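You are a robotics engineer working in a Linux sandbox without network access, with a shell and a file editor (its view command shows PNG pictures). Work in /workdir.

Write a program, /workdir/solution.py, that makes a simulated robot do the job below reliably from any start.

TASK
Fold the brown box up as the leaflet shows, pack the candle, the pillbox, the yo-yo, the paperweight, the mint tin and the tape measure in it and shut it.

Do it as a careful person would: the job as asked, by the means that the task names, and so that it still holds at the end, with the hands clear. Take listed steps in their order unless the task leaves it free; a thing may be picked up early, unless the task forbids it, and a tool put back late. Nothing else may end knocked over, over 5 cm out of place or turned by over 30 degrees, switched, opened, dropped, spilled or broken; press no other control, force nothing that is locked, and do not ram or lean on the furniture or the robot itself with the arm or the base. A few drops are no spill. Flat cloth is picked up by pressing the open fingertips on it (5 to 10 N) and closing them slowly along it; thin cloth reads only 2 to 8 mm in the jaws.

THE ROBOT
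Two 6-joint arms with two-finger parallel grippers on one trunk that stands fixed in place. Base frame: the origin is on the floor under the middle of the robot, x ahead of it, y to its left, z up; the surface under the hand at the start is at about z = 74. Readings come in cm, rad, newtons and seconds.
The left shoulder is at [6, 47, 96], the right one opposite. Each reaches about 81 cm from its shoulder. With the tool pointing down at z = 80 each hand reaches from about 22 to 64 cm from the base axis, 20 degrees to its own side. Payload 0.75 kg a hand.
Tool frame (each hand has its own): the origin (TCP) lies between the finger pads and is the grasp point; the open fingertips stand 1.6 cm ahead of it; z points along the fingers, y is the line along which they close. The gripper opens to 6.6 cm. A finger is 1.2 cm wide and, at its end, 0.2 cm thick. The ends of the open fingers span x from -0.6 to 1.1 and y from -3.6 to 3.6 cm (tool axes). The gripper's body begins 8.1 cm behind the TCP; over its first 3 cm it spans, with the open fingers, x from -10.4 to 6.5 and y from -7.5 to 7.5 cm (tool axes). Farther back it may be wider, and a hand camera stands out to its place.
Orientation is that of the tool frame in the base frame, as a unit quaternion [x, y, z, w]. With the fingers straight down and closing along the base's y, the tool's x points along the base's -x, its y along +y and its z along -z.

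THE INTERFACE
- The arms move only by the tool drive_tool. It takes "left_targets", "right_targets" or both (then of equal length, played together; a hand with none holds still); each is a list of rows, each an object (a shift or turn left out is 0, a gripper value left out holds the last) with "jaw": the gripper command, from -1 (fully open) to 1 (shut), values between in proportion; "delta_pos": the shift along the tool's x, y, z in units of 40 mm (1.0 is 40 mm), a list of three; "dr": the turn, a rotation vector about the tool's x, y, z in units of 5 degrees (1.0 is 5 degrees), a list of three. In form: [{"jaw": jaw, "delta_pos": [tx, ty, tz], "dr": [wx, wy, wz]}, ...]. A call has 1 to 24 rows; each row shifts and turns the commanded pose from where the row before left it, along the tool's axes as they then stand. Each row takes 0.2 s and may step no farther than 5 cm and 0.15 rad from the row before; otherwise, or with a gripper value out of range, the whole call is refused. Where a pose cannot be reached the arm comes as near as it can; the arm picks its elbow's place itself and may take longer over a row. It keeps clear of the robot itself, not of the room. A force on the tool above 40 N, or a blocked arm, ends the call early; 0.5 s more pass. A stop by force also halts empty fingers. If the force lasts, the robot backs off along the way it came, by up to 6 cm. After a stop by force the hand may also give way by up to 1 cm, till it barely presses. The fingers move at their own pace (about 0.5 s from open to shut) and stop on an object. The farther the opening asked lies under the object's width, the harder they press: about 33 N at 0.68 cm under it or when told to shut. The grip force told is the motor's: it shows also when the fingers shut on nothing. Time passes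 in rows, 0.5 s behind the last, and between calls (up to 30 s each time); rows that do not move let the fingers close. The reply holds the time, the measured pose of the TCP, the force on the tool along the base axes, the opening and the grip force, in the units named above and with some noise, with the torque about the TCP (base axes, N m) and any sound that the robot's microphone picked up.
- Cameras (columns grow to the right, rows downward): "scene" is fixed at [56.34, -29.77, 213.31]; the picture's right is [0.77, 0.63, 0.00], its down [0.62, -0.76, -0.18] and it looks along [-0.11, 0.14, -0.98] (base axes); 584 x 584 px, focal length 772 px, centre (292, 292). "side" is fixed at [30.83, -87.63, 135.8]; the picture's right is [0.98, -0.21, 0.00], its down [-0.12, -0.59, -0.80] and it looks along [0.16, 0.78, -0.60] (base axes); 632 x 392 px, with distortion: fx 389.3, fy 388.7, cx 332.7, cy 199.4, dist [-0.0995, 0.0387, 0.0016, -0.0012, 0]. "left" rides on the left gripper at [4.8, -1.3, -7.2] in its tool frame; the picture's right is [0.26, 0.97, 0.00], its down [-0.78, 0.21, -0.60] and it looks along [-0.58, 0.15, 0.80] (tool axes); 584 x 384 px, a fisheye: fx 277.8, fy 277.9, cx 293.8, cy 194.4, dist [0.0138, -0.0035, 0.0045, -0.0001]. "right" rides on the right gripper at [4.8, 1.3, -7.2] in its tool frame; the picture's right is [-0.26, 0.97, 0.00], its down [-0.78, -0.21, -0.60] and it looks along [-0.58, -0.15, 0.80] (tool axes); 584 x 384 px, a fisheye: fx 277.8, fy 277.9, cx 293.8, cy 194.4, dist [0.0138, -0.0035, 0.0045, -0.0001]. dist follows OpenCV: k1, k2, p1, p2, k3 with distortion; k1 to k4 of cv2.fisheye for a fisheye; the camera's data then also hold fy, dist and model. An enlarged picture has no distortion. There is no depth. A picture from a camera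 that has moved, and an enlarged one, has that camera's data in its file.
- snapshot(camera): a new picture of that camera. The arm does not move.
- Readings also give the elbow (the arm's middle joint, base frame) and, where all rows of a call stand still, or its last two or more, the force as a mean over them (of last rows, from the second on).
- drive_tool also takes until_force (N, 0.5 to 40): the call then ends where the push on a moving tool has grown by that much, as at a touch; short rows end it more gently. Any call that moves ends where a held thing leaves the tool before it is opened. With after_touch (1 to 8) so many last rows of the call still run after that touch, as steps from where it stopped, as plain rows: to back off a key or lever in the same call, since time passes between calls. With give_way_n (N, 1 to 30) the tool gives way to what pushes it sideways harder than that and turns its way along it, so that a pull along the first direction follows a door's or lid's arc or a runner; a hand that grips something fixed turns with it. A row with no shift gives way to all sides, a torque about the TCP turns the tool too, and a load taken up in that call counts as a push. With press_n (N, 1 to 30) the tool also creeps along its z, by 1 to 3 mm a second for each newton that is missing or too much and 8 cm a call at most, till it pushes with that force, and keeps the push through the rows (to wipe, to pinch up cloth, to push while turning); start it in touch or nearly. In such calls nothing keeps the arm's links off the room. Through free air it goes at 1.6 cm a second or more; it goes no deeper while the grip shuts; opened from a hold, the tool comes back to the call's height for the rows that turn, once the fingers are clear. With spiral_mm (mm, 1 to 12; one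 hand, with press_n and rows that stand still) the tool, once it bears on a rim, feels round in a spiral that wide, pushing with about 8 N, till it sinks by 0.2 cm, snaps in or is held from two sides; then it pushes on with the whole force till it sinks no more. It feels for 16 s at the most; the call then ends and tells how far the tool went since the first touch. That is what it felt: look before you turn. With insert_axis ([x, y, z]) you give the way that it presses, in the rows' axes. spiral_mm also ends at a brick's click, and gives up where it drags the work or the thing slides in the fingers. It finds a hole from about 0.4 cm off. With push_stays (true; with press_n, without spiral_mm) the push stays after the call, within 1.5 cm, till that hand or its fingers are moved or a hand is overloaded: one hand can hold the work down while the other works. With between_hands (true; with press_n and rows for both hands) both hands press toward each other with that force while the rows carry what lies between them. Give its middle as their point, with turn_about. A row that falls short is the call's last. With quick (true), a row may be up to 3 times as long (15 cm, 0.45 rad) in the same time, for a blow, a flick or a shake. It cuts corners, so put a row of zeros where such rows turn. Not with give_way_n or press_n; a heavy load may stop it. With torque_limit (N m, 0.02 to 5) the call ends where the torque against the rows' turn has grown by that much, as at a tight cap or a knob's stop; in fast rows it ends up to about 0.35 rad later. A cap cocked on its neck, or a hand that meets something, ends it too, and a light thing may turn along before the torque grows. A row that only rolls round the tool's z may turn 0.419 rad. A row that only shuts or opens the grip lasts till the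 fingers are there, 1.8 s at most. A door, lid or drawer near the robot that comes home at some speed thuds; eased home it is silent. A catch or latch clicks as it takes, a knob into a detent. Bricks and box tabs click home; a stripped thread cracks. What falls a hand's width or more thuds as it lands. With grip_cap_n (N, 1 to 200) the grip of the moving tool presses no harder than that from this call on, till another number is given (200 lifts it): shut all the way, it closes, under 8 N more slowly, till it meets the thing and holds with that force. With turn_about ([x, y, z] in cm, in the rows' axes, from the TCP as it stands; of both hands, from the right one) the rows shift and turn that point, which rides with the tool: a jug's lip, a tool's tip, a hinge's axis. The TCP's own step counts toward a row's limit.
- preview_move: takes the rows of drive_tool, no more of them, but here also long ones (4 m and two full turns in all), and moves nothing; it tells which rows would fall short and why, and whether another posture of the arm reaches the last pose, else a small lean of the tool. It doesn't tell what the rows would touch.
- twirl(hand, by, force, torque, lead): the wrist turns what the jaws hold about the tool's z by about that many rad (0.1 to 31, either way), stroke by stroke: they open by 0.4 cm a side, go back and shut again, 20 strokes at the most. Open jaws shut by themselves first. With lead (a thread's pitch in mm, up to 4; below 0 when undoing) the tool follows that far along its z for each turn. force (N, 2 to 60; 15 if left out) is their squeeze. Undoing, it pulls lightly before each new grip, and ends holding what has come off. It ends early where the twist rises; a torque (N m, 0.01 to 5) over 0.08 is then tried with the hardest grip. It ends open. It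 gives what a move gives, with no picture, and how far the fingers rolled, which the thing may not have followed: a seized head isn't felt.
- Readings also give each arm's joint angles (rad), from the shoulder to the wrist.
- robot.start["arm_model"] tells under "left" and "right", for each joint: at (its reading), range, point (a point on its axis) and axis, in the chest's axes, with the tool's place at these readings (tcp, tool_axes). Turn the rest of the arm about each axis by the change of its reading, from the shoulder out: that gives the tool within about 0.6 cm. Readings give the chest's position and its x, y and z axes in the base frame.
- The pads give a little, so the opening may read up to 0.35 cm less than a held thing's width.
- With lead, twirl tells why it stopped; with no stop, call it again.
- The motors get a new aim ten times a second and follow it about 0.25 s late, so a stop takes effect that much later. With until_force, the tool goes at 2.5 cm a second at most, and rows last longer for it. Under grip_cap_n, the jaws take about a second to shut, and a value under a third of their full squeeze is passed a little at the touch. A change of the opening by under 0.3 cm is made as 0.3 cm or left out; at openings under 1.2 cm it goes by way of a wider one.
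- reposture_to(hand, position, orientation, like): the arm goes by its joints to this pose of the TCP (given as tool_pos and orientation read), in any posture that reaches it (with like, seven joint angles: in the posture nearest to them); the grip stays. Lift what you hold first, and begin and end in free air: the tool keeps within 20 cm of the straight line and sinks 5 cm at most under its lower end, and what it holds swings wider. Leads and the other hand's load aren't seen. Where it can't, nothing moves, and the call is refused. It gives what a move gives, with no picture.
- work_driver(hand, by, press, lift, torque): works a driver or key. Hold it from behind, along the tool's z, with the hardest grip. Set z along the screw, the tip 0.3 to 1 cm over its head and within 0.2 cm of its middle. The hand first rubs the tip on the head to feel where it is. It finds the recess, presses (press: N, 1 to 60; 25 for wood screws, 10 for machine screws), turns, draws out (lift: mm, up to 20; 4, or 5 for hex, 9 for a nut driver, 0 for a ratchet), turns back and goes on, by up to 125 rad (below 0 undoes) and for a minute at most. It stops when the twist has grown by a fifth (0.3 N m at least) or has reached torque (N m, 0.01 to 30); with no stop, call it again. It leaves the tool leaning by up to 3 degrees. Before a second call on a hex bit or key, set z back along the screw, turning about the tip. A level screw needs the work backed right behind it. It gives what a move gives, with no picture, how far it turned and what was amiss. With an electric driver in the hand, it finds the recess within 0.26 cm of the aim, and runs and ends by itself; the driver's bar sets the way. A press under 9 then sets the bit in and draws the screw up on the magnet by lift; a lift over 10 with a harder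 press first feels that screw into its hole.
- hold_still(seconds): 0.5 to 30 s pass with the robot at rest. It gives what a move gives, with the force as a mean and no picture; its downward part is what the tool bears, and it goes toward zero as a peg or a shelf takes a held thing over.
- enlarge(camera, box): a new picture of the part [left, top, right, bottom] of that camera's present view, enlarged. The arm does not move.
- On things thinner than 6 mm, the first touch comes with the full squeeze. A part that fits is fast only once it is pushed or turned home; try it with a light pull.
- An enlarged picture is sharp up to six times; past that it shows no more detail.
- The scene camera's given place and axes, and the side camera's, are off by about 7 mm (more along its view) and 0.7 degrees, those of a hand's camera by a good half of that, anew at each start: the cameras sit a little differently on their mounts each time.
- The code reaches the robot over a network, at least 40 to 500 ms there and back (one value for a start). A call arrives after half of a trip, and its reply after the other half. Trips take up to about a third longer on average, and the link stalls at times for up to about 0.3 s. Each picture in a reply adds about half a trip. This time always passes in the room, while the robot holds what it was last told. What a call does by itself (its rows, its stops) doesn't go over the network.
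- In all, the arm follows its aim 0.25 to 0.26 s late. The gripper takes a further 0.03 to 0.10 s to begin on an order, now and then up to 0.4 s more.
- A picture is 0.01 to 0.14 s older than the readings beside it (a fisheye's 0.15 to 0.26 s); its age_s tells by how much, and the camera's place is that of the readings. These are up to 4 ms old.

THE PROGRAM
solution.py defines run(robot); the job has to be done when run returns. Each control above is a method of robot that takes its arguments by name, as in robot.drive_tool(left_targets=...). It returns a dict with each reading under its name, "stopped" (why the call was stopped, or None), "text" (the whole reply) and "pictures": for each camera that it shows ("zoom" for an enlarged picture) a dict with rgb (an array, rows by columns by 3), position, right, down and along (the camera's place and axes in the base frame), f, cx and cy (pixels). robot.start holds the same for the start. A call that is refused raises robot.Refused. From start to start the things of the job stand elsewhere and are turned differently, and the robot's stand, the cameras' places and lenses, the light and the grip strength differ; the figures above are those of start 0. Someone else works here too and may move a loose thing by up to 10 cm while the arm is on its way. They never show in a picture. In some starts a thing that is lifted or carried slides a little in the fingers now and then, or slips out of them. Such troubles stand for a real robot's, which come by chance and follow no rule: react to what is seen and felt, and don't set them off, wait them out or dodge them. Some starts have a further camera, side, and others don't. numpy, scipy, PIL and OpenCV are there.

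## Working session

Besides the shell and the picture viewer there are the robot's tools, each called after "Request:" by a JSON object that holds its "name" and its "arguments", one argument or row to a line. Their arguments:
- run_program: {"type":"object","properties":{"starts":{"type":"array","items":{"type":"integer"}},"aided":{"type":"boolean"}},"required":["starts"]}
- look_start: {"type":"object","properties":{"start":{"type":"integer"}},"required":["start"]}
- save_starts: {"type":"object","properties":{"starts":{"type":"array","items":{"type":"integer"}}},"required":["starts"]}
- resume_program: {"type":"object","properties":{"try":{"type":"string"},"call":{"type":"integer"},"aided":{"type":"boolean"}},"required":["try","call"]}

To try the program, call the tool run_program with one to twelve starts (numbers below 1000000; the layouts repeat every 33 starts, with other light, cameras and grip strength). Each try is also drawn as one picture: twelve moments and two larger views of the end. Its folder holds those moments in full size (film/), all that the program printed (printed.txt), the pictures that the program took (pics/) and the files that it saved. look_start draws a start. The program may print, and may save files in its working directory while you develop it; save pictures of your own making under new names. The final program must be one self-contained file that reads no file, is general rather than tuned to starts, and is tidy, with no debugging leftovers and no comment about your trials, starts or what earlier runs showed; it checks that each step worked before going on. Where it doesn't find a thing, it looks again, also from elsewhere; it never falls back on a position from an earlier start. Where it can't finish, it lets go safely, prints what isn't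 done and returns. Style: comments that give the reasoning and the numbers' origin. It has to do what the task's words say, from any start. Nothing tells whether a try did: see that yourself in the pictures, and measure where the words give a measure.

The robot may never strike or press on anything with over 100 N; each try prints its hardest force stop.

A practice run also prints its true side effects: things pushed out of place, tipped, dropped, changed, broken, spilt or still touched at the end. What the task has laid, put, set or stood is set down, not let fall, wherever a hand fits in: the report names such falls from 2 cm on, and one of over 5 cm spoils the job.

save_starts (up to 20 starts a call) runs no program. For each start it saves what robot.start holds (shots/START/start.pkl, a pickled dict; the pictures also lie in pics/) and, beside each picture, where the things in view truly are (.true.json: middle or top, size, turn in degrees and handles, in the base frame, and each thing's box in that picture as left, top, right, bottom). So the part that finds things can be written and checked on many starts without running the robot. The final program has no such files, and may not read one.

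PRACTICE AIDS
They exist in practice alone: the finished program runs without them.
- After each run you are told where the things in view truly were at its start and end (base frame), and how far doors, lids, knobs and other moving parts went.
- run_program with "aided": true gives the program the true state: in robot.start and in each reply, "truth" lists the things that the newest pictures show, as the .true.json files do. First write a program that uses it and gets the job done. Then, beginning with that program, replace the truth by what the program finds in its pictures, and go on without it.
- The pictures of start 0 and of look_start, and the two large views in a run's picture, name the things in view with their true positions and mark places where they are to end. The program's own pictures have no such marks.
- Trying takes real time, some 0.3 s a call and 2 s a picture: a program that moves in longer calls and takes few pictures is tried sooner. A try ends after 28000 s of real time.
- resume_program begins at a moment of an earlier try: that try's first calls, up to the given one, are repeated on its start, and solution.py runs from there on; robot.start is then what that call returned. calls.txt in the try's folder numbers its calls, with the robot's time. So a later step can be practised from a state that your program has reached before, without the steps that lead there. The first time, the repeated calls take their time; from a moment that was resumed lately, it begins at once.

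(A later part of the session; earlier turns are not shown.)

```bash
cd /workdir; cat s/e_fit.py s/f_room.py
```

```text
# ------------------------------------------------------------------------------- fitting the box to pictures

class Lines:
    """The lines of the box that a camera should see, and how strongly its picture shows them."""

    def __init__(self, camera, box, panels=None):
        points, along = box.lines()
        wanted = np.tile((EDGE_HINGE == 0) | (box.edge_angles() > 25), 2)
        if panels is not None:
            wanted &= np.tile(np.isin(EDGE_PANEL, panels), 2)
        index = np.flatnonzero(wanted & ~camera.misses(points))
        sight = points[index] - camera.p
        index = index[box.cast(camera.p, unit(sight))[0] > np.linalg.norm(sight, axis=1) - 0.1]
        pixels = camera.project(points[index])
        tangent = unit(camera.project(points[index] + 0.02 * along[index]) - pixels + 1e-9)
        normal = tangent[:, ::-1] * (1, -1)
        # Card on one side only makes an outline, known by its colour; any other line is a change of shade.
        card = box.cast(camera.p, camera.rays(pixels[:, None] + normal[:, None] * vec(-2.5, -0.4, 0.4, 2.5)[:, None]))[1] >= 0
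        polarity = card[:, 1].astype(int) - card[:, 2]
        keep = np.where(polarity == 0, card[:, 0] & card[:, 3], card[:, 0] != card[:, 3])
        self.camera, self.index, self.polarity = camera, index[keep], polarity[keep]
        self.pixels, self.tangent, self.normal = pixels[keep], tangent[keep], normal[keep]
        self.panel = EDGE_PANEL[self.index % len(EDGE_PANEL)]

    def strength(self, radius):
        """Offsets across the lines, and at each of them the step in the picture; 1 is a clear edge."""
        offsets = np.arange(-radius - 1.5, radius + 1.6, 0.5)
        if not len(self.index):
            return offsets[3:-3], np.zeros((0, len(offsets) - 6))
        across = self.pixels[:, None] + self.normal[:, None] * offsets[:, None]
        profile = np.mean([sample(self.camera.features, across + k * self.tangent[:, None], np.nan)
                           for k in (-1.5, 0, 1.5)], 0)
        step = np.nan_to_num(profile[:, :-6] - profile[:, 6:])
        polarity = self.polarity[:, None]
        return offsets[3:-3], np.where(polarity, polarity * step[..., 0] / 0.3, abs(step[..., 1]) / 0.25)

    def nearest(self, radius):
        """For each line the offset of the nearest clear edge, and whether there is one."""
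        offsets, strength = self.strength(radius)
        best = (np.minimum(strength, 0.8) * np.exp(-0.5 * (offsets / radius) ** 2) + 0.1 * strength).argmax(1)
        peak = strength[np.arange(len(best)), best]
        weights = np.clip(strength - peak[:, None] / 2, 0, None) * (abs(offsets - offsets[best][:, None]) <= 2)
        return (weights * offsets).sum(1) / (weights.sum(1) + 1e-9), peak > 0.35

    def support(self, radius=1.5):
        """How well each line is borne out, from 0 to 1."""
        return np.clip(self.strength(radius)[1].max(1), 0, 1)

    def score(self):
        """Lines that lie on edges count for the shape, the more the closer; the others count against it."""
        offsets, strength = self.strength(3)
        close = (np.clip(strength, 0, 1) * np.exp(-0.5 * (offsets / 2.5) ** 2)).max(1) + 0.1 * np.tanh(strength[:, 6])
        return ((close - 0.4) * np.where(self.polarity, 1.0, 0.4)).sum()


class Fit(NamedTuple):
    box: Box
    camera: Camera
    count: int              # outline samples in view
    share: float            # of them, those that the picture bears out
    certainty: np.ndarray   # inverse covariance of the camera's shift and turn


def fit_edges(camera, box, radii, box_play=(0, 0), camera_play=(0, 0)):
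    """Adjust box and camera till the model's lines lie on the picture's edges.

    Edges are sought within each of `radii` pixels in turn. A play is how far place (cm) and turn (degrees)
    may be off; 0 holds them fixed."""
    play = np.r_[[camera_play[0]] * 3, [np.radians(camera_play[1])] * 3, [box_play[0]] * 2, box_play[1]]
    free = np.flatnonzero(play)

    def state(x):
        return (camera.placed(camera.p + x[:3], spin(x[3:6]) @ camera.R),
                box.moved(box.origin + vec(*x[6:8], 0), box.yaw + x[8]))

    def across(x, lines):
        seen_by, shape = state(x)
        return (seen_by.project(shape.lines()[0][lines.index]) * lines.normal).sum(1)

    x, certainty = np.zeros(len(play)), np.eye(len(free))
    for radius in radii:
        lines = Lines(*state(x))
        offset, found = lines.nearest(radius)
        trust = found * np.where(lines.polarity, 1.0, 0.5 if radius < 5 else 0.0)
        here = across(x, lines)
        slope = np.array([across(x + 0.001 * k, lines) - here for k in np.diag(play)[free]]).T / 0.001
        step, spread = np.zeros(len(free)), max(0.5, radius / 5)
        for _ in range(4):
            # Neighbouring samples err alike, so about six of them count as one.
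            weight = trust / (spread ** 2 + (slope @ step - offset) ** 2) / 6
            certainty = slope.T @ (slope * weight[:, None]) + np.eye(len(free))
            step = np.linalg.solve(certainty, slope.T @ (weight * offset) - x[free] / play[free])
        x[free] += step * play[free]
    lines = Lines(*state(x))
    borne = lines.support(1.0)[lines.polarity != 0] > 0.45
    return Fit(*state(x)[::-1], len(borne), borne.sum() / max(len(borne), 1),
               (certainty / np.outer(play[free], play[free]))[:6, :6])


def carried_by(hinge):
    """The panels that turn with this hinge."""
    family = [hinge]
    for name in HINGES:
        if PANELS[name].parent in family:
            family.append(name)
    return [NAMES.index(name) for name in family]


def likeliest(cameras, shapes, hinge):
    """Of several shapes that differ in what a hinge carries, the one whose lines the pictures show best."""
    return max(shapes, key=lambda shape: sum(Lines(camera, shape, carried_by(hinge)).score() for camera in cameras))


def shapes_of(box, hinge):
    """The shapes to choose from when a hinge may stand anywhere."""
    if hinge == "front wall":
        # The strip bends at its top crease first, and at the inner one when that is square. Unless it is
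        # rolled round the ears, it springs well back from upright.
        return [box.folded({hinge: wall, "wall top": min(bend, 88), "inner wall": max(bend - 88, 0)})
                for wall in range(0, 73, 6) for bend in range(0, 133, 12)] + [box.folded(ROLLED)]
    if hinge == "back wall":
        return [box.folded({hinge: wall, "lid": lid}) for wall in range(0, 94, 3)
                for lid in range(0, 94, 6) if lid < wall + 10]
    return [box.folded({hinge: angle}) for angle in range(0, 112, 3)]


def place_box(scene, box):
    """The box's place in a scene picture, given about how it is folded and turned."""
    return fit_edges(scene, find_box(scene, box, np.arange(-12, 13, 3))[0], (14, 9, 6, 4, 3), box_play=(1.5, 3))


def read_box(scene, slant, box, hinges):
    """The box's place and folds, starting from what they were; `hinges` may have changed a lot.

    From above, a flap that lies flat looks like one that is raised by 25 degrees; the hand camera's slanting
    view tells them apart."""
    def cameras():
        return scene, fit_edges(slant, box, (6, 4, 3), camera_play=(0.25, 0.5)).camera

    box = place_box(scene, box).box
    for hinge in hinges:
        box = likeliest(cameras(), shapes_of(box, hinge), hinge)
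    box = fit_edges(scene, box, (4, 3, 2), box_play=(0.5, 1)).box
    both = cameras()
    for changes in ((0, 4, -4, 8, -8, 12, -12), (0, 1.5, -1.5)):    # a crease's friction lets it rest so far apart
        for hinge in box.loose_hinges():
            box = likeliest(both, [box.folded({hinge: box.angles[hinge] + k}) for k in changes], hinge)
    return fit_edges(scene, box, (3, 2, 2), box_play=(0.5, 1))


# --------------------------------------------------------------------------------------------- calibration

class Sighting(NamedTuple):
    """A hand camera's pose as the readings give it, and as found from the blank's outline."""
    hand: str
    q: np.ndarray
    given: Pose
    found: Pose
    weight: np.ndarray


def true_camera(hand, q, given, zero, mount):
    read, true = forward(hand, q), forward(hand, q + zero)
    return Pose(true.p + true.R @ (read.R.T @ (given.p - read.p) + mount[:3]),
                true.R @ spin(mount[3:]) @ read.R.T @ given.R)


def sighting_of(hand, q, given, fit):
    # The gears' backlash adds about 0.06 cm and 0.004 rad to what the picture leaves open.
    covariance = np.linalg.inv(fit.certainty) + np.diag([0.06 ** 2] * 3 + [0.004 ** 2] * 3)
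    return Sighting(hand, q, given, Pose(fit.camera.p, fit.camera.R), np.linalg.cholesky(np.linalg.inv(covariance)).T)


def calibrate(arms, sightings, pivot):
    """Find the joints' zero errors and the cameras' mounts that explain the sightings.

    The blank's place is known from the scene camera only, so all that was found from it may be off by a shift
    and a turn on the table; the function that puts this right is returned."""
    # How far each may be off: arm joints, wrist joints, the mount's place and turn; then that shift and turn.
    play = np.r_[np.tile(np.repeat([0.015, 0.04, 0.6, 0.01], 3), 2), 2, 2, 2]
    first = {arm.hand: 12 * k for k, arm in enumerate(arms)}

    def put_right(pose, x):
        return pose.turned(turn(UP, x[26]), pivot).shifted(vec(*x[24:26], 0))

    def errors(scaled):
        x, gaps = scaled * play, [scaled]
        for seen in sightings:
            model = true_camera(seen.hand, seen.q, seen.given, *x[first[seen.hand]:][:12].reshape(2, 6))
            found = put_right(seen.found, x)
            gaps.append(seen.weight @ np.r_[model.p - found.p, rotation_vector(model.R @ found.R.T)])
        return np.concatenate(gaps)

    guess = np.r_[np.ravel([(arm.zero, arm.mount) for arm in arms]), 0, 0, 0]
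    best = least_squares(errors, guess / play, loss="soft_l1", f_scale=2, ftol=1e-3).x * play
    for arm in arms:
        arm.zero, arm.mount = best[first[arm.hand]:][:12].reshape(2, 6)
        arm.stand()
    return lambda pose: put_right(pose, best)


# ------------------------------------------------------------------------------------------ the table's map

CARD_WARMTH = 0.46      # how much warmer card is than the grey table, under any light
BOARD_TOP, THING_TOP, BASKET_TOP = 0.9, 3.6, 10.0       # heights over the table


def neutral_of(view, seen):
    """Warmth and lightness of the table, the commonest bright and colourless surface in a view."""
    warm, light = warmth(view)[seen], lightness(view)[seen]
    plain = (abs(warm) < 0.25) & (light > np.percentile(light, 35))
    counts, edges = np.histogram(warm[plain], 25, (-0.25, 0.25))
    common = plain & (abs(warm - edges[counts.argmax()] - 0.01) < 0.03)
    return np.median(warm[common]), np.median(light[common])


def find_box(camera, box, turns):
    """Slide the box's silhouette over the card-coloured parts of the table, turned by each of `turns`."""
    grid = Grid((0, -90), (90, 45), 0.5)
    view, seen = grid.view(camera, TABLE), ~camera.misses(grid.points(TABLE))
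    neutral, table_light = neutral_of(view, seen)
    card = np.clip((warmth(view) - neutral) / CARD_WARMTH * 2 - 1, -1, 1)
    card[~seen | ((card < 0) & (lightness(view) < table_light - 0.7))] = 0      # the robot hides what lies there
    patch = Grid(box.origin[:2] - 40, box.origin[:2] + 40.1, grid.cell)
    shape = box.cast(camera.p, unit(patch.points(TABLE) - camera.p))[1] >= 0
    rim = morph(shape, cv2.MORPH_DILATE, 4) & ~shape
    # The rim weighs as much as the shape, so a stretch of wooden floor scores nothing.
    template = (shape / shape.sum() - rim / rim.sum()).astype(np.float32)
    best = (-np.inf,)
    for angle in turns:
        turned = cv2.warpAffine(template, cv2.getRotationMatrix2D((80, 80), -float(angle), 1), (161, 161))
        score = cv2.filter2D(card.astype(np.float32), -1, turned, borderType=cv2.BORDER_CONSTANT)
        cell = np.unravel_index(score.argmax(), score.shape)
        best = max(best, (score[cell], *grid.xy[cell], angle))
    score, x, y, angle = best
    return box.moved((x, y, TABLE), (box.yaw + angle + 180) % 360 - 180), score


def parts_of(mask):
    """The connected parts of a mask, largest first."""
    count, labels, stats, _ = cv2.connectedComponentsWithStats(mask.astype(np.uint8))
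    return [labels == k for k in sorted(range(1, count), key=lambda k: -stats[k, cv2.CC_STAT_AREA])]


def filled(shape, corners):
    return cv2.fillPoly(np.zeros(shape, np.uint8), [np.round(corners).astype(np.int32)], 1) > 0


def points_of(mask):
    return cv2.findNonZero(mask.astype(np.uint8))


class Room:
    """Where the table ends and how high the things on it stand."""
    LEVELS = vec(0, 1.6, 4.2, 7, 10.6, 15, 20)

    def __init__(self, cameras, blank):
        """The pictures differ in where the arms stand; the brightest of them shows each spot."""
        grid = self.grid = Grid((5, -85), (90, 65), 0.4)
        views = np.array([grid.view(camera, TABLE) for camera in cameras])
        behind = np.array([camera.misses(grid.points(TABLE)) for camera in cameras])
        brightest = (np.array([blur(lightness(view), 2) for view in views]) - 9 * behind).argmax(0)
        view, seen = np.take_along_axis(views, brightest[None, ..., None], 0)[0], ~behind.all(0)
        neutral, table_light = neutral_of(view, seen)
        warm, light = blur(warmth(view), 1) - neutral, lightness(view) - table_light
        on_blank = morph(panel_under(blank.local(grid.points(TABLE))[..., :2]) >= 0, cv2.MORPH_DILATE, 5)

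        blue = parts_of(morph(seen & (warm < -0.25), cv2.MORPH_CLOSE, 1))
        if not blue:
            raise Unfinished("the board is not in view")
        board = filled(seen.shape, cv2.boxPoints(cv2.minAreaRect(points_of(blue[0]))))
        self.off_board = grid.distance_to(board)
        open_ground = morph(seen, cv2.MORPH_ERODE, 2) & ~on_blank & (self.off_board > 1.5)

        # The table's near edge is the line that best parts its grey from the wooden floor and the robot's stand.
        near = open_ground & (abs(grid.xy[..., 1]) < 45) & (grid.xy[..., 0] < 55)
        votes, lines = np.where((abs(warm) < 0.12) & (light > -0.45), 1, -1)[near], []
        for heading in range(-70, 71, 2):
            inward = vec(cos(heading), sin(heading))
            below, marks = np.histogram(grid.xy[near] @ inward, np.arange(0, 40, grid.cell), weights=votes)
            lines.append((np.cumsum(below).min() + votes[grid.xy[near] @ inward < 0].sum(),
                          marks[np.cumsum(below).argmin() + 1], *inward))
        self.edge = vec(*min(lines)[1:])

        # Leaflet and baskets are cream-coloured, a little warmer than the table even where that is shaded.
        standing = open_ground & (abs(warm) > 0.055) & (self.support(grid.xy) > 2)
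        self.height = np.select([self.off_board < -1.8, board], [THING_TOP, BOARD_TOP], 0.0)
        brown = morph(warm > 0.2, cv2.MORPH_OPEN, 2)
        for part in parts_of(morph(morph(standing, cv2.MORPH_OPEN, 1), cv2.MORPH_CLOSE, 2)):
            if part.sum() * grid.cell ** 2 > 25:
                part = filled(part.shape, cv2.convexHull(points_of(part)))
                if len(parts_of(part & brown)) > 4:
                    # The leaflet, known by its many drawings, leans back: it rises by 1.3 cm a cm at most.
                    self.height[part] = (1 + 1.3 * grid.cell * np.cumsum(part, axis=1))[part]
                else:
                    self.height[morph(part, cv2.MORPH_DILATE, 3)] = BASKET_TOP
        self.clear = np.array([grid.distance_to(self.height > max(level - 0.6, 0)) for level in self.LEVELS])

    def support(self, points):
        """How far inside the table's edge the points lie."""
        return points[..., :2] @ self.edge[1:] - self.edge[0]

    def clearance(self, points):
        """Level distance from each point to the nearest thing that stands as high."""
        level = np.clip(np.searchsorted(self.LEVELS, points[..., 2] - TABLE, "right") - 1, 0, None)
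        cells = np.clip(np.round(self.grid.cells(points)), 0, vec(*self.height.shape[::-1]) - 1).astype(int)
        return self.clear[level, cells[..., 1], cells[..., 0]]

    def ease(self, hand, p, R):
        return np.minimum(ease(hand, p, R), self.clearance(outline_of(p, R)).min(-1) - 0.8)


class Need(NamedTuple):
    """What a step asks of one arm: any one of the ways, each a few key poses in the box frame."""
    hand: str
    ways: dict


class Places:
    """Many places for the box, judged all at once."""

    def __init__(self, room, origins, yaws):
        self.room, self.origins, self.yaws = room, origins, yaws
        self.R = turn(UP, yaws)

    def points(self, local):
        return self.origins[:, None] + local @ np.swapaxes(self.R, 1, 2)

    def only(self, chosen):
        return Places(self.room, self.origins[chosen], self.yaws[chosen])

    def footing(self, box):
        """Room round the box; its floor and side walls have to lie on the table."""
        clear = self.room.clearance(self.points(box.local(box.edges()[::4]))).min(1) - 0.6
        reach = HALF_WIDTH + (4.2 if box.angles["near side"] < 50 else 0)
        feet = [(-reach, 0, 0)] + [(-9, y, 0) for y in (-8, 8)] + [(-7, -26, 0)]
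        return np.minimum(clear, self.room.support(self.points(np.array(feet))).min(1))

    def ease(self, hand, poses):
        p = self.points(np.array([pose.p for pose in poses]))
        return self.room.ease(hand, p, self.R[:, None] @ np.array([pose.R for pose in poses])).min(1)

    def suit(self, needs):
        worst = np.full(len(self.yaws), 9.0)
        for need in needs:
            worst = np.minimum(worst, np.max([self.ease(need.hand, poses) for poses in need.ways.values()], 0))
        return worst


def place_of(room, box):
    return Places(room, box.origin[None], vec(box.yaw))


def best_way(room, box, need):
    """The first way that has room enough, or else the roomiest."""
    here = place_of(room, box)
    return max(need.ways, key=lambda way: min(here.ease(need.hand, need.ways[way])[0], 0.5))


def better_place(room, box, needs, later, mover):
    """Where to move the box for `needs`, with an eye on `later`; None if it is as well off where it is."""
    here = place_of(room, box)
    now = here.suit(needs)[0]
    if now >= 0:
        return None
    x, y, yaw = (k.ravel() for k in np.meshgrid(np.arange(26, 50.0), np.arange(-38, -4.0), np.arange(-60, 36, 4.0)))
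    places = Places(room, np.c_[x, y, np.full_like(x, TABLE)], yaw)
    least = min(here.footing(box)[0], 0.3) - 0.3
    for share in (1, 0.75, 0.5, 0.25):      # the way there has to be as free as the place itself
        on_the_way = Places(room, box.origin + (places.origins - box.origin) * share,
                            box.yaw + (places.yaws - box.yaw) * share)
        places = places.only(on_the_way.footing(box) >= least)
        if not len(places.yaws):
            return None
    suit = np.minimum(places.suit(needs + [mover]), places.footing(box) + 1)
    trip = np.linalg.norm(places.origins - box.origin, axis=1) + abs(places.yaws - box.yaw) / 4
    best = np.argmax(np.minimum(suit, 1.5) + 0.3 * np.clip(places.suit(later), -4, 1) - 0.02 * trip)
    return box.moved(places.origins[best], places.yaws[best]) if suit[best] > now + 0.3 else None
```

```bash
cd /workdir; sed -n 1,330p s/g_steps.py
```

```text
# ------------------------------------------------------------------------------------------- folding steps
# All poses here are in the box frame. A step tells what room it needs, works, and is judged by the next look.

class Step:
    name = ""
    hinges = ()     # creases that the step may change a lot, in the order in which to look for them
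    tries = 4

    def done(self, job):
        raise NotImplementedError

    def will_do(self, job):
        """Whether the job can go on although the tries are used up."""
        return False

    def needs(self, box):
        raise NotImplementedError

    def run(self, job):
        raise NotImplementedError


def blend(keys, count):
    """`count` + 1 rows spread evenly through a table of key rows."""
    places = np.linspace(0, len(keys) - 1, count + 1)
    return np.array([np.interp(places, range(len(keys)), column) for column in np.transpose(keys)]).T


def tipped(degrees):
    """Fingers pointing down and by this much toward the box's front."""
    return vec(0, sin(degrees), -cos(degrees))


class Pin:
    """A hand that holds the box down by pressing on a spot of it."""

    def __init__(self, hand, spot, pitches, opening):
        # The fingers close across the box, which turns the hand's bulky side away from the other hand.
        self.need = Need(hand, {k: [hand_at(spot, tipped(k), SIDE[hand] * X, opening)] for k in pitches})

    def press(self, job, glance=False):
        arm, pose = job.arms[self.need.hand], self.need.ways[job.way(self.need)][0]
        job.hover(arm, pose, glance=glance)
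        arm.line(job.world(pose), step=1.5)
        arm.bear(23)


class Flap(NamedTuple):
    hinge: np.ndarray
    out: np.ndarray
    length: float
    sign: int


FLAPS = {"far side": Flap(PANELS["far side"].hinge, X, 4.55, -1),
         "near side": Flap(PANELS["near side"].hinge, -X, 4.55, 1),
         "far wing": Flap(PANELS["far wing"].hinge, X, 3.79, -1),
         "near wing": Flap(PANELS["near wing"].hinge, -X, 3.79, 1),
         "tuck": Flap(PANELS["tuck"].hinge, -Y, 3.74, -1),
         "wall top": Flap(vec(0, 13.5, CARD / 2), Y, 4.62, 1)}      # its two creases act as one


def bend_of(box):
    return box.angles["wall top"] + box.angles["inner wall"]


class Fold(Step):
    """Fold a flap with one hand: the inner fingertip holds the card down, the outer finger folds."""
    tries = 7
    ROLL = 48           # the hand rolls outward no farther, or its finger rail meets the table
    PAD_LEAN = 6        # a finger's inner face falls back from its tip by this angle

    def __init__(self, hinge, wanted, least, bend_to):
        """The flap is to rest at `wanted` degrees, for which it is bent to `bend_to`."""
        self.name, self.hinges, self.flap = f"folding the {hinge}", (hinge,), FLAPS[hinge]
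        self.wanted, self.least, self.bend_to = wanted, least, bend_to
        flap, signs = self.flap, (self.flap.sign, -self.flap.sign)
        self.lifting = Need("right", {(sign, roll): [straddle(flap.hinge, flap.out, k, flap.length, sign)
                                                     for k in (0, roll / 2, roll)]
                                      for roll in (45, 40) for sign in signs})
        self.pinching = Need("right", {(sign, lean): [self.pinch_pose(*k, sign, lean) for k in (
            (1.5, 0, WIDE), (1.5, 24, 5.5), (1.5, self.ROLL, 5), (3.9, 0, WIDE), (3.9, self.ROLL, 1))]
            for sign in signs for lean in (0, 10, -10, 18, -18)})

    def angle(self, box):
        return bend_of(box) if self.hinges == ("wall top",) else box.angles[self.hinges[0]]

    def done(self, job):
        return self.angle(job.box) >= self.wanted

    def will_do(self, job):
        return self.angle(job.box) >= self.least

    def lies_flat(self, box):
        return self.angle(box) < 9      # the edge is then too low for a pad to get under it

    def needs(self, box):
        return [self.lifting, self.pinching] if self.lies_flat(box) else [self.pinching]

    def run(self, job):
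        (self.lift if self.lies_flat(job.box) else self.pinch)(job, job.right)

    def lift(self, job, arm):
        """Pinch the flat flap between its cut edge and the seam of its crease, and roll it up."""
        flap, (sign, top) = self.flap, job.way(self.lifting)
        width = min(flap.length + 2.1, WIDE)
        foot = flap.hinge + flap.out * (flap.length + 0.45) - UP * CARD / 2
        level = -np.degrees(CARD / width) - 0.5     # one tip on the table and one on the card

        def standing(height, roll):
            return straddle_outer(foot + UP * height, flap.out, roll, width, sign, width)

        job.hover(arm, standing(0, -6))
        arm.line(job.world(standing(0.6, -6)))
        arm.settle()
        arm.line(job.world(standing(-0.1, -6)), step=0.4)
        arm.push = -5 * UP
        arm.line(job.world(standing(0, level)))
        arm.bear(26)
        held = arm.grip(0, cap=10)
        seam = foot - flap.out * (held + width) / 2 + UP * CARD
        arm.follow(job.world(straddle(seam + UP * 0.2 * max(sin(roll), 0), flap.out, roll, held, sign))
                   for roll in np.linspace(level, top, 8)[1:])
        arm.unload()
        arm.follow(job.world(straddle(seam + UP * 0.3, flap.out, roll, gap, sign, gap))
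                   for roll, gap in blend([(top, held), (10, WIDE)], 4)[1:])

    def pinch_pose(self, inset, roll, width, sign, lean, opening=None, rise=0.0):
        tip = self.flap.hinge - self.flap.out * inset + UP * CARD / 2
        # A fingertip that rolls or leans stands on its edge or corner, a little higher.
        raised = tip + UP * (rise + 0.15 * sin(roll) + 0.6 * abs(sin(lean)))
        return straddle(raised, self.flap.out, roll, width, sign, opening).pitched(lean * sign, tip)

    def pinch_plan(self, inset, start):
        """Rows of flap angle, hand roll and opening that keep the flap's edge on one spot of the outer pad."""
        def outer_face(angle):      # root, direction and edge, seen from the inner fingertip
            way = vec(cos(angle), sin(angle))
            root = vec(inset + way[1] * CARD / 2, -(way[0] + 1) * CARD / 2)
            return root, way, root + self.flap.length * way

        spot, roll, rows = min(outer_face(start)[2][1], 2.2), 0.0, []
        for angle in np.linspace(start, self.bend_to, int(max(self.bend_to - start, 0) / 5) + 2):
            edge = outer_face(min(angle, 125))[2]
            follows = np.arctan2(edge[1], edge[0]) - np.arcsin(min(spot / np.linalg.norm(edge), 0.99))
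            roll = min(self.ROLL, max(roll, np.degrees(follows)))
            hand = np.array([(cos(roll), sin(roll)), (-sin(roll), cos(roll))])
            root, way, edge = (hand @ k for k in outer_face(angle))
            width = edge[0] - max(edge[1], 0) * np.tan(np.radians(self.PAD_LEAN))
            if root[1] < 0 < way[1] - 1e-3:     # past upright it is the fingertip that bears on the face
                width = max(width * (edge[1] > 0), root[0] - way[0] * root[1] / way[1])
            # With the flap nearly in line with the pinch, closing would only crush it.
            if rows and (width < 0.5 or (roll == self.ROLL and angle - roll < 42 and angle < 95)):
                break
            rows.append((angle, roll, width))
        return np.array(rows)

    def pinch(self, job, arm):
        """Stand the inner fingertip inside the crease and close the outer finger over the raised flap."""
        sign, lean = job.way(self.pinching)
        start = min(self.angle(job.box), 100)
        inset = min(3.9, WIDE - 0.5 - self.flap.length * cos(start) - sin(start) * CARD / 2)
        plan = self.pinch_plan(inset, start)
        _, roll, width = plan[0]

        def pose(roll, width, opening, rise=0.0):
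            return self.pinch_pose(inset, roll, width, sign, lean, opening, rise)

        job.hover(arm, pose(roll, WIDE, WIDE))
        arm.line(job.world(pose(roll, WIDE, WIDE, 0.5)))
        arm.settle(0.12, 2)
        arm.push = -5 * UP
        arm.line(job.world(pose(roll, WIDE, WIDE)))
        arm.bear(22)
        arm.cap = 10
        arm.follow(job.world(pose(roll, gap, asked)) for gap, asked in blend([(WIDE, WIDE), (width, width - 0.8)], 3)[1:])
        for first in range(1, len(plan), 6):
            part = plan[first:first + 6]
            arm.cap = 10 if part[0, 0] < 100 else 20
            arm.follow(job.world(pose(roll, width, max(width - (0.8 if angle < 100 else 0.3), 0)))
                       for angle, roll, width in part)
            _, roll, width = part[-1]
            if arm.read("width") > width + 0.4:
                break
        arm.unload()
        arm.cap = 200
        arm.follow(job.world(pose(roll, gap, gap, 0.2))
                   for roll, gap in blend([(roll, arm.read("width")), (15, WIDE)], 8)[1:])


class Ear(Step):
    """Turn an ear in: one fingertip stands on the floor and the other swings the ear round it.

    The outer finger leans away at first so that it pushes low; a push at the top would fold the side over."""
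    # Heading of the outer finger, roll, opening, share of the lean.
    SWING = blend([(-38, 6, 6.6, 1), (-20, 5, 6.3, 1), (0, 4, 5.3, 0.75), (18, 4, 3.9, 0.33), (33, 4, 2.5, 0),
                   (40, 4, 1.0, 0)], 20)

    def __init__(self, end, place):
        self.name, self.hinges = f"turning the {end} {place} ear in", (f"{end} side", f"{end} {place} ear")
        self.along, self.inward = (Y if place == "front" else -Y), -ENDS[end] * X
        self.tip = self.along * 5.8 - self.inward * (HALF_WIDTH - 2.2) + UP * CARD
        self.need = Need("right", {(lean, sign): [self.pose(row, lean, sign) for row in self.SWING[::4]]
                                   for lean in (24, 20) for sign in (1, -1)})

    def pose(self, row, lean, sign, width=None):
        heading, roll, planned, share = row
        tip, width = self.tip + UP * 0.5 * sin(lean * share), width or planned
        pose = straddle(tip, self.along * cos(heading) + self.inward * sin(heading), roll, width, sign, width)
        return pose.pitched(-lean * share * sign * self.inward[0] * self.along[1], tip)

    def done(self, job):
        return job.box.angles[self.hinges[1]] >= 55

    def will_do(self, job):
        return job.box.angles[self.hinges[1]] >= 42

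    def needs(self, box):
        return [self.need]

    def run(self, job):
        arm, way = job.right, job.way(self.need)
        start, aside = self.pose(self.SWING[0], *way), 0.3 * self.along - 1.1 * self.inward
        job.hover(arm, start.shifted(aside))
        arm.line(job.world(start.shifted(aside + 0.6 * UP)))
        arm.line(job.world(start.shifted(0.5 * UP)), step=0.6)
        arm.settle(0.15, 2)
        arm.push = -5 * UP
        arm.line(job.world(start))
        arm.bear(21)
        arm.cap = 8
        for last in range(4, len(self.SWING), 4):
            arm.follow(job.world(self.pose(row, *way)) for row in self.SWING[last - 3:last + 1])
            if arm.read("width") > self.SWING[last, 2] + 0.5:
                break
        arm.follow(job.world(self.pose(self.SWING[last - k], *way, min(WIDE, self.SWING[last, 2] + k)))
                   for k in range(1, 5))
        arm.cap = 200


FRONT_HINGE = PANELS["front wall"].hinge


class RaiseFront(Step):
    """The left finger gets under the bent-up inner wall and swings the whole strip up; the right pins the floor.

    It pushes 7.8 cm from the hinge, since a shorter lever bends the wall's top crease instead."""
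    name, hinges = "raising the front wall", ("front wall",)
    # Fingertip from the hinge (y, z) and the hand's roll.
    STROKE = [(8.2, 0.5, -40), (7.9, 1.6, -40)] + [(7.8 * cos(k), 7.8 * sin(k), -40 + (k - 22) / 3)
                                                   for k in range(22, 107, 14)]
    RETREAT = [(3, 7.8, -25), (6, 7.5, -25), (8, 12, -20)]

    def __init__(self):
        self.pin = Pin("right", vec(4, -2, CARD), (20,), 4)
        keys = [(11.4, 2.5, -40), (10, 0.5, -40), self.STROKE[4], self.STROKE[-1]]
        self.need = Need("left", {pitch: [self.pose(*k, pitch) for k in keys] for pitch in (0, -8, 8)})

    @staticmethod
    def pose(y, z, roll, pitch):
        tip = FRONT_HINGE + vec(0, y, z)
        return straddle_outer(tip, Y, roll, 5.5, 1, 5.5).pitched(pitch, tip)

    def done(self, job):
        return job.box.angles["front wall"] >= 32

    def needs(self, box):
        return [self.pin.need, self.need]

    def run(self, job):
        arm, pitch = job.left, job.way(self.need)
        end = max(job.box.front_profile()[0][2, 0], 7.5) + 0.7

        def through(*rows, step):
            arm.line(*(job.world(self.pose(*row, pitch)) for row in rows), step=step)

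        self.pin.press(job, glance=True)
        job.hover(arm, self.pose(end + 1.5, 2.5, -40, pitch), glance=False)
        through((end + 1.5, 2.5, -40), (end, 0.5, -40), step=2.5)
        arm.settle()
        through(*self.STROKE, step=0.7)
        through(*self.RETREAT, step=2.5)


class RollFront(Step):
    """The left hand tips the inner wall over and squeezes the roll shut, then presses its tabs into the slots.

    The right holds a side wall upright: its ear then stops the front wall at 90 degrees, as the roll needs."""
    name, hinges = "rolling the inner wall into its slots", ("front wall",)
    # Inner fingertip from the hinge (y, z) and opening.
    OVER = [(3.5, 6.7, 4), (1.5, 7.3, 4), (-0.5, 7.4, 4)]
    DOWN = [(-2, 7.1, 4.3), (-3.1, 6.1, 4.8), (-3.5, 4.8, 5.2)]
    IN = [(-3.5, 3.4, 5.2), (-3.1, 2.4, 4.4), (-2.9, 2.2, 3.4)]
    # The tabs scrape over the floor, so the squeeze has to act low, yet with the fingertips off the floor.
    LOW = [(-2.5, 1.8, 2.8), (-2.4, 1.1, 2.8), (-2.4, 0.6, 2.8)]
    SQUEEZE = [(-2.4 + 0.2 * k, 0.6, 2.7 - 0.3 * k) for k in range(1, 9)]
    THICK = ROLL_TOP + CARD

    def __init__(self):
        self.holding = Need("right", {0: [self.hold(90), self.hold(90).shifted(5 * UP)]})
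        keys = [(7, 6.3, 4), self.OVER[-1], self.IN[0], self.LOW[-1], self.SQUEEZE[-1]]
        self.need = Need("left", {pitch: [self.pose(*k, pitch) for k in keys] for pitch in (0, -6, 6, -12, 12)})
        self.pressing = Need("left", {(k, sign): [hand_at(vec(0, HALF_DEPTH - 0.5, RIM), tipped(-k), sign * X, 5)]
                                      for k in (0, 10) for sign in (-1, 1)})
        self.presses = 0

    @staticmethod
    def hold(angle):
        return hand_at(PANELS["near side"].hinge - 4 * Y + 1.8 * vec(-cos(angle), 0, sin(angle)), -UP, X)

    def pose(self, y, z, opening, pitch, x=-2.0):
        tip = FRONT_HINGE + vec(x, y, z + 0.5 * abs(sin(pitch)))
        return straddle(tip, Y, 0, max(opening, self.THICK), 1, opening).pitched(pitch, tip)

    def done(self, job):
        return job.box.rolled and job.rig.clicks >= 2

    def will_do(self, job):
        return job.box.rolled

    def needs(self, box):
        return [self.need] if box.rolled else [self.holding, self.need]

    def run(self, job):
        arm, pitch, x = job.left, job.way(self.need), -2.0
        if job.box.rolled:
            # A tab that stayed out is worked on from right above it.
            self.presses += 1
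            x = 4.0 * (-1) ** self.presses
```

```bash
cd /workdir; sed -n 330,620p s/g_steps.py
```

```text
            x = 4.0 * (-1) ** self.presses
            job.hover(arm, self.pose(*self.LOW[0], pitch, x))
            arm.line(job.world(self.pose(*self.LOW[0], pitch, x)))
        else:
            job.rig.clicks = 0
            self.roll(job, pitch)
        if self.squeeze(job, pitch, x) and job.rig.clicks < 2:
            self.seat(job, x * (self.presses > 0))

    def through(self, job, rows, pitch, push, x=-2.0):
        job.left.push = job.box.R @ vec(*push)
        job.left.line(*(job.world(self.pose(*row, pitch, x)) for row in rows), step=0.6)

    def roll(self, job, pitch):
        holder, arm = job.right, job.left
        side = self.hold(job.box.angles["near side"]).opened(3.5)
        job.hover(holder, side)
        holder.line(job.world(side))
        holder.settle(0.15, 2)
        holder.grip(0)
        holder.line(job.world(self.hold(90)), step=1)
        holder.settle(0.15, 2)
        holder.push = -4 * UP
        holder.stay()
        (_, corner, end), _ = job.box.front_profile()
        if bend_of(job.box) < 65:
            start, over, down = (end[0] + 1.6, end[1] - 1.2, 4), self.OVER, self.DOWN
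        else:       # a strip that sprang back from an earlier try already hangs over the box
            touch = corner + unit(end - corner) * 3.3
            start, over, down = (touch[0], touch[1] + 1.2, 5.2), [], [(-1.5, 5.8, 5.2), (-3, 4.6, 5.2)]
        job.hover(arm, self.pose(*start, pitch), rise=4, glance=False)
        arm.line(job.world(self.pose(*start, pitch)))
        arm.settle(0.2, 2)
        self.through(job, over, pitch, (0, -1.5, 0))
        for rows, push in ((down[:2], (0, -1, -3)), (down[2:] + self.IN[:1], (0, 0, -3)), (self.IN[1:], (0, 0, -3))):
            self.through(job, rows, pitch, push)
            if arm.pose().p[2] > arm.goal.p[2] + 1.1:
                self.leave(job, pitch)
                raise Snag("the inner wall does not go down")
        holder.unload()
        holder.grip(4)

    def squeeze(self, job, pitch, x):
        """Returns whether the roll closed."""
        arm = job.left
        self.through(job, self.LOW, pitch, (0, 0, -3), x)
        for force in (8, 14):
            if arm.pose().p[2] > arm.goal.p[2] + 0.4:
                self.through(job, self.LOW[-1:], pitch, (0, 0, -force), x)
        self.through(job, self.SQUEEZE, pitch, (0, 0, 0), x)
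        upright, closed = arm.goal, False
        for _ in range(5):
            # Rocking the hand lifts the inner wall off the floor a little, which frees the tabs.
            arm.line(upright.turned(turn(job.box.R @ X, -12), upright.tips), upright, step=0.8)
            closed = arm.grip(0) < self.THICK + 0.03
            if closed:
                # The squeeze has drawn the box to the hand.
                drawn = job.box.local(arm.pose().tips)[1] - (HALF_DEPTH - ROLL_TOP / 2)
                job.box = job.box.folded(ROLLED).moved(job.box.point(drawn * Y), job.box.yaw)
                break
        self.leave(job, pitch, x)
        return closed

    def leave(self, job, pitch, x=-2.0):
        """Open wide enough for the whole strip, which would wedge between the pads if it sprang back."""
        height = max(job.box.local(job.left.pose().tips)[2], 1.0)
        job.left.push = np.zeros(3)
        job.left.line(*(eased(job.left.hand, job.world(self.pose(y, z, opening, pitch, x)), spare=-0.25)
                        for y, z, opening in ((-2.6, height, 4), (-5, height + 0.5, WIDE), (-4, 9, WIDE))), step=1.2)

    def seat(self, job, x):
        """Press on the roll with the fingertips' broad side across it."""
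        arm, on_top = job.left, self.pressing.ways[job.way(self.pressing)][0].shifted(x * X)
        on_top = on_top.shifted(-0.28 * on_top.R[:, 0])     # the middle of a fingertip lies off the tool's axis
        job.hover(arm, on_top, rise=3, glance=False)
        arm.line(job.world(on_top.shifted(1.2 * UP)))
        arm.settle(0.12, 2)
        arm.line(job.world(on_top), step=0.5)
        for force in (18, 24, 30):
            arm.bear(force)
            if job.rig.clicks >= 2:
                break


class BackEars(Step):
    """Squeeze the back ears flat against the sides so that they rest square; half-way in they jam the back wall."""
    name, hinges = "squaring the back ears", ("far back ear", "near back ear")

    def __init__(self):
        self.pin = Pin("left", vec(0, 3, CARD), (-15, -22, -5), 3)
        self.need = Need("right", {0: [self.pose(end, 2.6, y, 4.5) for end in ENDS for y in (-12, -6.4)]})

    @staticmethod
    def pose(end, inside, y, width):
        """The inner fingertip stands `inside` the side wall's crease."""
        return hand_at(vec(ENDS[end] * (HALF_WIDTH - inside + width / 2), y, 1.8), tipped(20), X, width)

    @staticmethod
    def open_ends(box, wanted):
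        return [end for end in ENDS if box.angles[f"{end} back ear"] < wanted]

    def done(self, job):
        return not self.open_ends(job.box, 82)

    def will_do(self, job):
        return not self.open_ends(job.box, 72)

    def needs(self, box):
        return [self.pin.need, self.need]

    def run(self, job):
        arm, squeeze = job.right, blend([(2.6, -7, 4.5), (0.2, -6.4, 0.4)], 6)
        self.pin.press(job, glance=True)
        for end in self.open_ends(job.box, 82):
            job.hover(arm, self.pose(end, 2.6, -12, 4.5), glance=False)
            arm.line(job.world(self.pose(end, 2.6, -12, 4.5)))
            arm.settle(0.15, 2)
            arm.line(job.world(self.pose(end, *squeeze[0])), step=1)
            arm.cap = 15
            arm.follow(job.world(self.pose(end, *row)) for row in squeeze[1:])
            arm.grip(0, cap=15)
            arm.follow([job.world(self.pose(end, *row)) for row in squeeze[::-1]]
                       + arm.straight(job.world(self.pose(end, 2.6, -10.5, 4.5)), step=0.6,
                                      start=job.world(self.pose(end, *squeeze[0]))))
            arm.cap = 200


BACK_HINGE = PANELS["back wall"].hinge


class RaiseBack(Step):
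    """Swing back wall and lid upright by a wing, while the left hand pins the floor; they rest at about 30 degrees."""
    name, hinges = "raising the back wall", ("back wall",)

    def __init__(self):
        self.pin = Pin("left", vec(0, 3, CARD), (-15, -22, -5), 3)
        self.need = Need("right", {end: [self.pose(end, k) for k in (0, 45, 93)] for end in ENDS})

    @staticmethod
    def pose(end, angle):
        """The hand turns less than the wing, which slides round between the pads."""
        grip = BACK_HINGE + turn(X, -angle) @ (PANELS[f"{end} wing"].hinge + vec(0, 0.3, 1.55) - BACK_HINGE)
        return hand_at(grip, tipped(25 - 0.65 * angle), X)

    def done(self, job):
        return job.box.angles["back wall"] >= 22

    def needs(self, box):
        return [self.pin.need, self.need]

    def run(self, job):
        arm, end, start = job.right, job.way(self.need), job.box.angles["back wall"]
        self.pin.press(job, glance=True)
        grip = self.pose(end, start).opened(3)
        job.hover(arm, grip.shifted(-4 * grip.R[:, 2]), rise=3, glance=False)
        arm.line(job.world(grip.shifted(-4 * grip.R[:, 2])), job.world(grip))
        arm.settle(0.15, 2)
        arm.grip(0, cap=10)
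        arm.follow(job.world(self.pose(end, k)) for k in np.r_[np.linspace(start, 93, 22), np.linspace(93, 42, 12)])
        arm.grip(3)
        arm.line(arm.goal.shifted(-7 * arm.goal.R[:, 2]))


def on_lid(back, lid, along, out=0.0):
    """The point `along` from the lid's hinge and `out` from its outer face, at these angles of back wall and lid."""
    way, outward = vec(0, -cos(back + lid), sin(back + lid)), vec(0, -sin(back + lid), -cos(back + lid))
    return BACK_HINGE + BACK_WALL * vec(0, -cos(back), sin(back)) + along * way + (out + CARD / 2) * outward


class Shut(Step):
    """The right hand pushes the lid over while the left pins the box. Then the right backs the box, and the left
    takes the lid's front corner between its fingertips and steers the tuck in.

    The tuck has to be steered because it is left sprung: its push on the front wall is all that holds the lid."""
    name, hinges = "shutting the lid", ("back wall",)
    # Back wall, lid, where the front fingertip pushes, the hand's tilt and opening. In the last row the rear
    # fingertip has come to lie against the back wall.
    SWING = np.array([(25, 0, 15, 55, 1), (60, 4, 13.5, 55, 1), (88, 10, 11, 50, 2), (89, 35, 7, 45, 4.5),
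                      (89, 55, 5, 42, 5.9), (89, 66, 5, 38.5, 5.95)])
    BACK, TUCK = 89, 110        # the tuck's edge clears the front wall by 1 cm at this angle

    def __init__(self):
        self.pin = Pin("left", vec(0, HALF_DEPTH - 0.3, RIM + 0.3), (-45,), 3)
        self.pushing = Need("right", {sign: [self.behind(self.SWING[0], sign)] + [self.pusher(*k, sign)
                                                                                 for k in self.SWING[1:]]
                                      for sign in (1, -1)})
        self.steering = Need("left", {sign: [self.presser(66, -5, 6, sign, 2), self.nest(72, 45, sign),
                                             self.nest(81, self.TUCK, sign), self.presser(91, -12, 5, sign)]
                                      for sign in (1, -1)})

    @staticmethod
    def pusher(back, lid, along, tilt, opening, sign, off=0.0):
        return straddle(on_lid(back, lid, along, off), -Y, -tilt, opening, sign, opening)

    def behind(self, row, sign):
        return self.pusher(*row, sign, 1.5).shifted(-6 * Y)

    def presser(self, lid, roll, opening, sign, off=0.0):
        return straddle(on_lid(self.BACK, lid, LID - 2, off), Y, roll, opening, sign, opening)

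    def nest(self, lid, tuck, sign):
        """One fingertip on the lid and the other on the tuck, 2.3 cm from its crease."""
        u, n = 2.3 * vec(cos(tuck), -sin(tuck)) + CARD / 2 * vec(sin(tuck), cos(tuck) - 1)
        _, y, z = on_lid(self.BACK, lid, LID + u, n) - on_lid(self.BACK, lid, LID - 2)
        return self.presser(lid, np.degrees(np.arctan2(z, y)), np.hypot(y, z), sign)

    def done(self, job):
        return job.box.angles["back wall"] + job.box.angles["lid"] >= 174

    def needs(self, box):
        return [self.pin.need, self.pushing, self.steering]

    def run(self, job):
        arm, sign = job.right, job.way(self.pushing)
        back, lid = job.box.angles["back wall"], job.box.angles["lid"]
        slopes = self.SWING[:, :2].sum(1)
        start = [np.interp(min(back + lid, 120), slopes, column) for column in self.SWING.T[2:]]
        keys = [(back, lid, *start)] + [(b, max(k, lid), *rest) for b, k, *rest in self.SWING if b + k > back + lid]
        swing = [self.pusher(*row, sign) for a, b in zip(keys, keys[1:])
                 for row in blend([a, b], int((sum(b[:2]) - sum(a[:2])) / 5) + 2)[1:]]
        self.pin.press(job, glance=True)
        job.hover(arm, self.behind(keys[0], sign), rise=4, glance=False)
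        arm.line(job.world(self.behind(keys[0], sign)), job.world(self.pusher(*keys[0], sign, 1)))
        arm.follow(job.world(pose) for pose in swing)
        arm.settle(0.1, 2)
        job.note("over")
        self.steer(job, job.left, job.way(self.steering))
        arm.line(arm.goal.shifted(-4 * arm.goal.R[:, 2]))
        job.note("right off")

    def steer(self, job, arm, sign):
        arm.unload()
        arm.line(arm.goal.shifted(job.box.R @ vec(0, 7, 5)))
        job.note("unpinned")
        clear = self.presser(66, -5, 6, sign, 2)
        arm.travel(job.world(clear.shifted(vec(0, 6, 1))), 10)
        arm.line(job.world(clear))
        arm.settle(0.15, 2)
        arm.line(job.world(self.presser(72, -5, 6, sign)), step=0.6)
        job.note("taken")
        start = np.clip(job.box.angles["tuck"] - 12, 30, 70)
        arm.line(job.world(self.nest(72, start, sign)), step=0.6)
        arm.follow(job.world(self.nest(72, tuck, sign)) for tuck in np.linspace(start, self.TUCK, 12))
        arm.settle(0.1, 2)
        job.note("nested")
        arm.follow(job.world(self.nest(lid, self.TUCK, sign)) for lid in np.arange(73, 82))
        job.note("in")
        arm.line(job.world(self.presser(81, -12, 3, sign)), job.world(self.presser(81, -12, 5.5, sign)), step=0.6)
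        job.note("let go")
        arm.line(job.world(self.presser(92, -12, 5.5, sign)), step=0.4)
        job.note("down")
        job.rig.call("hold_still", seconds=10)      # the creases settle in this time
        arm.line(job.world(self.presser(92, -12, 5.5, sign, 3)), step=0.6)
        job.note("left off")


class Carry:
    """Take the box to another place: by a side wall that stands, or by pressing on the floor and sliding it."""

    def __init__(self, box):
        ways = {}
        for end, s in ENDS.items():
            angle = box.angles[f"{end} side"]
            grip = PANELS[f"{end} side"].hinge + 2.5 * vec(s * cos(angle), 0, sin(angle))
            ways.update({("grip", end, k): [hand_at(grip, -UP, k * X, 3)] for k in (-1, 1) if angle > 62})
        spots = (0,) if box.angles["far side"] > 20 else (-5, -11, 2)
        ways.update({("press", y, k): [hand_at(vec(0, y, CARD), -UP, turn(UP, k) @ Y, WIDE)]
                     for y in spots for k in (0, 90, -90)})
        self.need = Need("right", ways)

    def run(self, job, place):
        arm, ways = job.right, self.need.ways
        both = Places(job.room, np.array([job.box.origin, place.origin]), vec(job.box.yaw, place.yaw))
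        way = max(ways, key=lambda k: min(both.ease("right", ways[k]).min(), 0.5))
        pose = ways[way][0]
        job.hover(arm, pose)
        arm.line(job.world(pose), step=1.5)
        if way[0] == "grip":
            arm.grip(0)
        else:
            arm.bear(22)
        job.box = place
        arm.line(job.world(pose.opened(None)), step=1)
        arm.unload()
        arm.grip(pose.opening)
```

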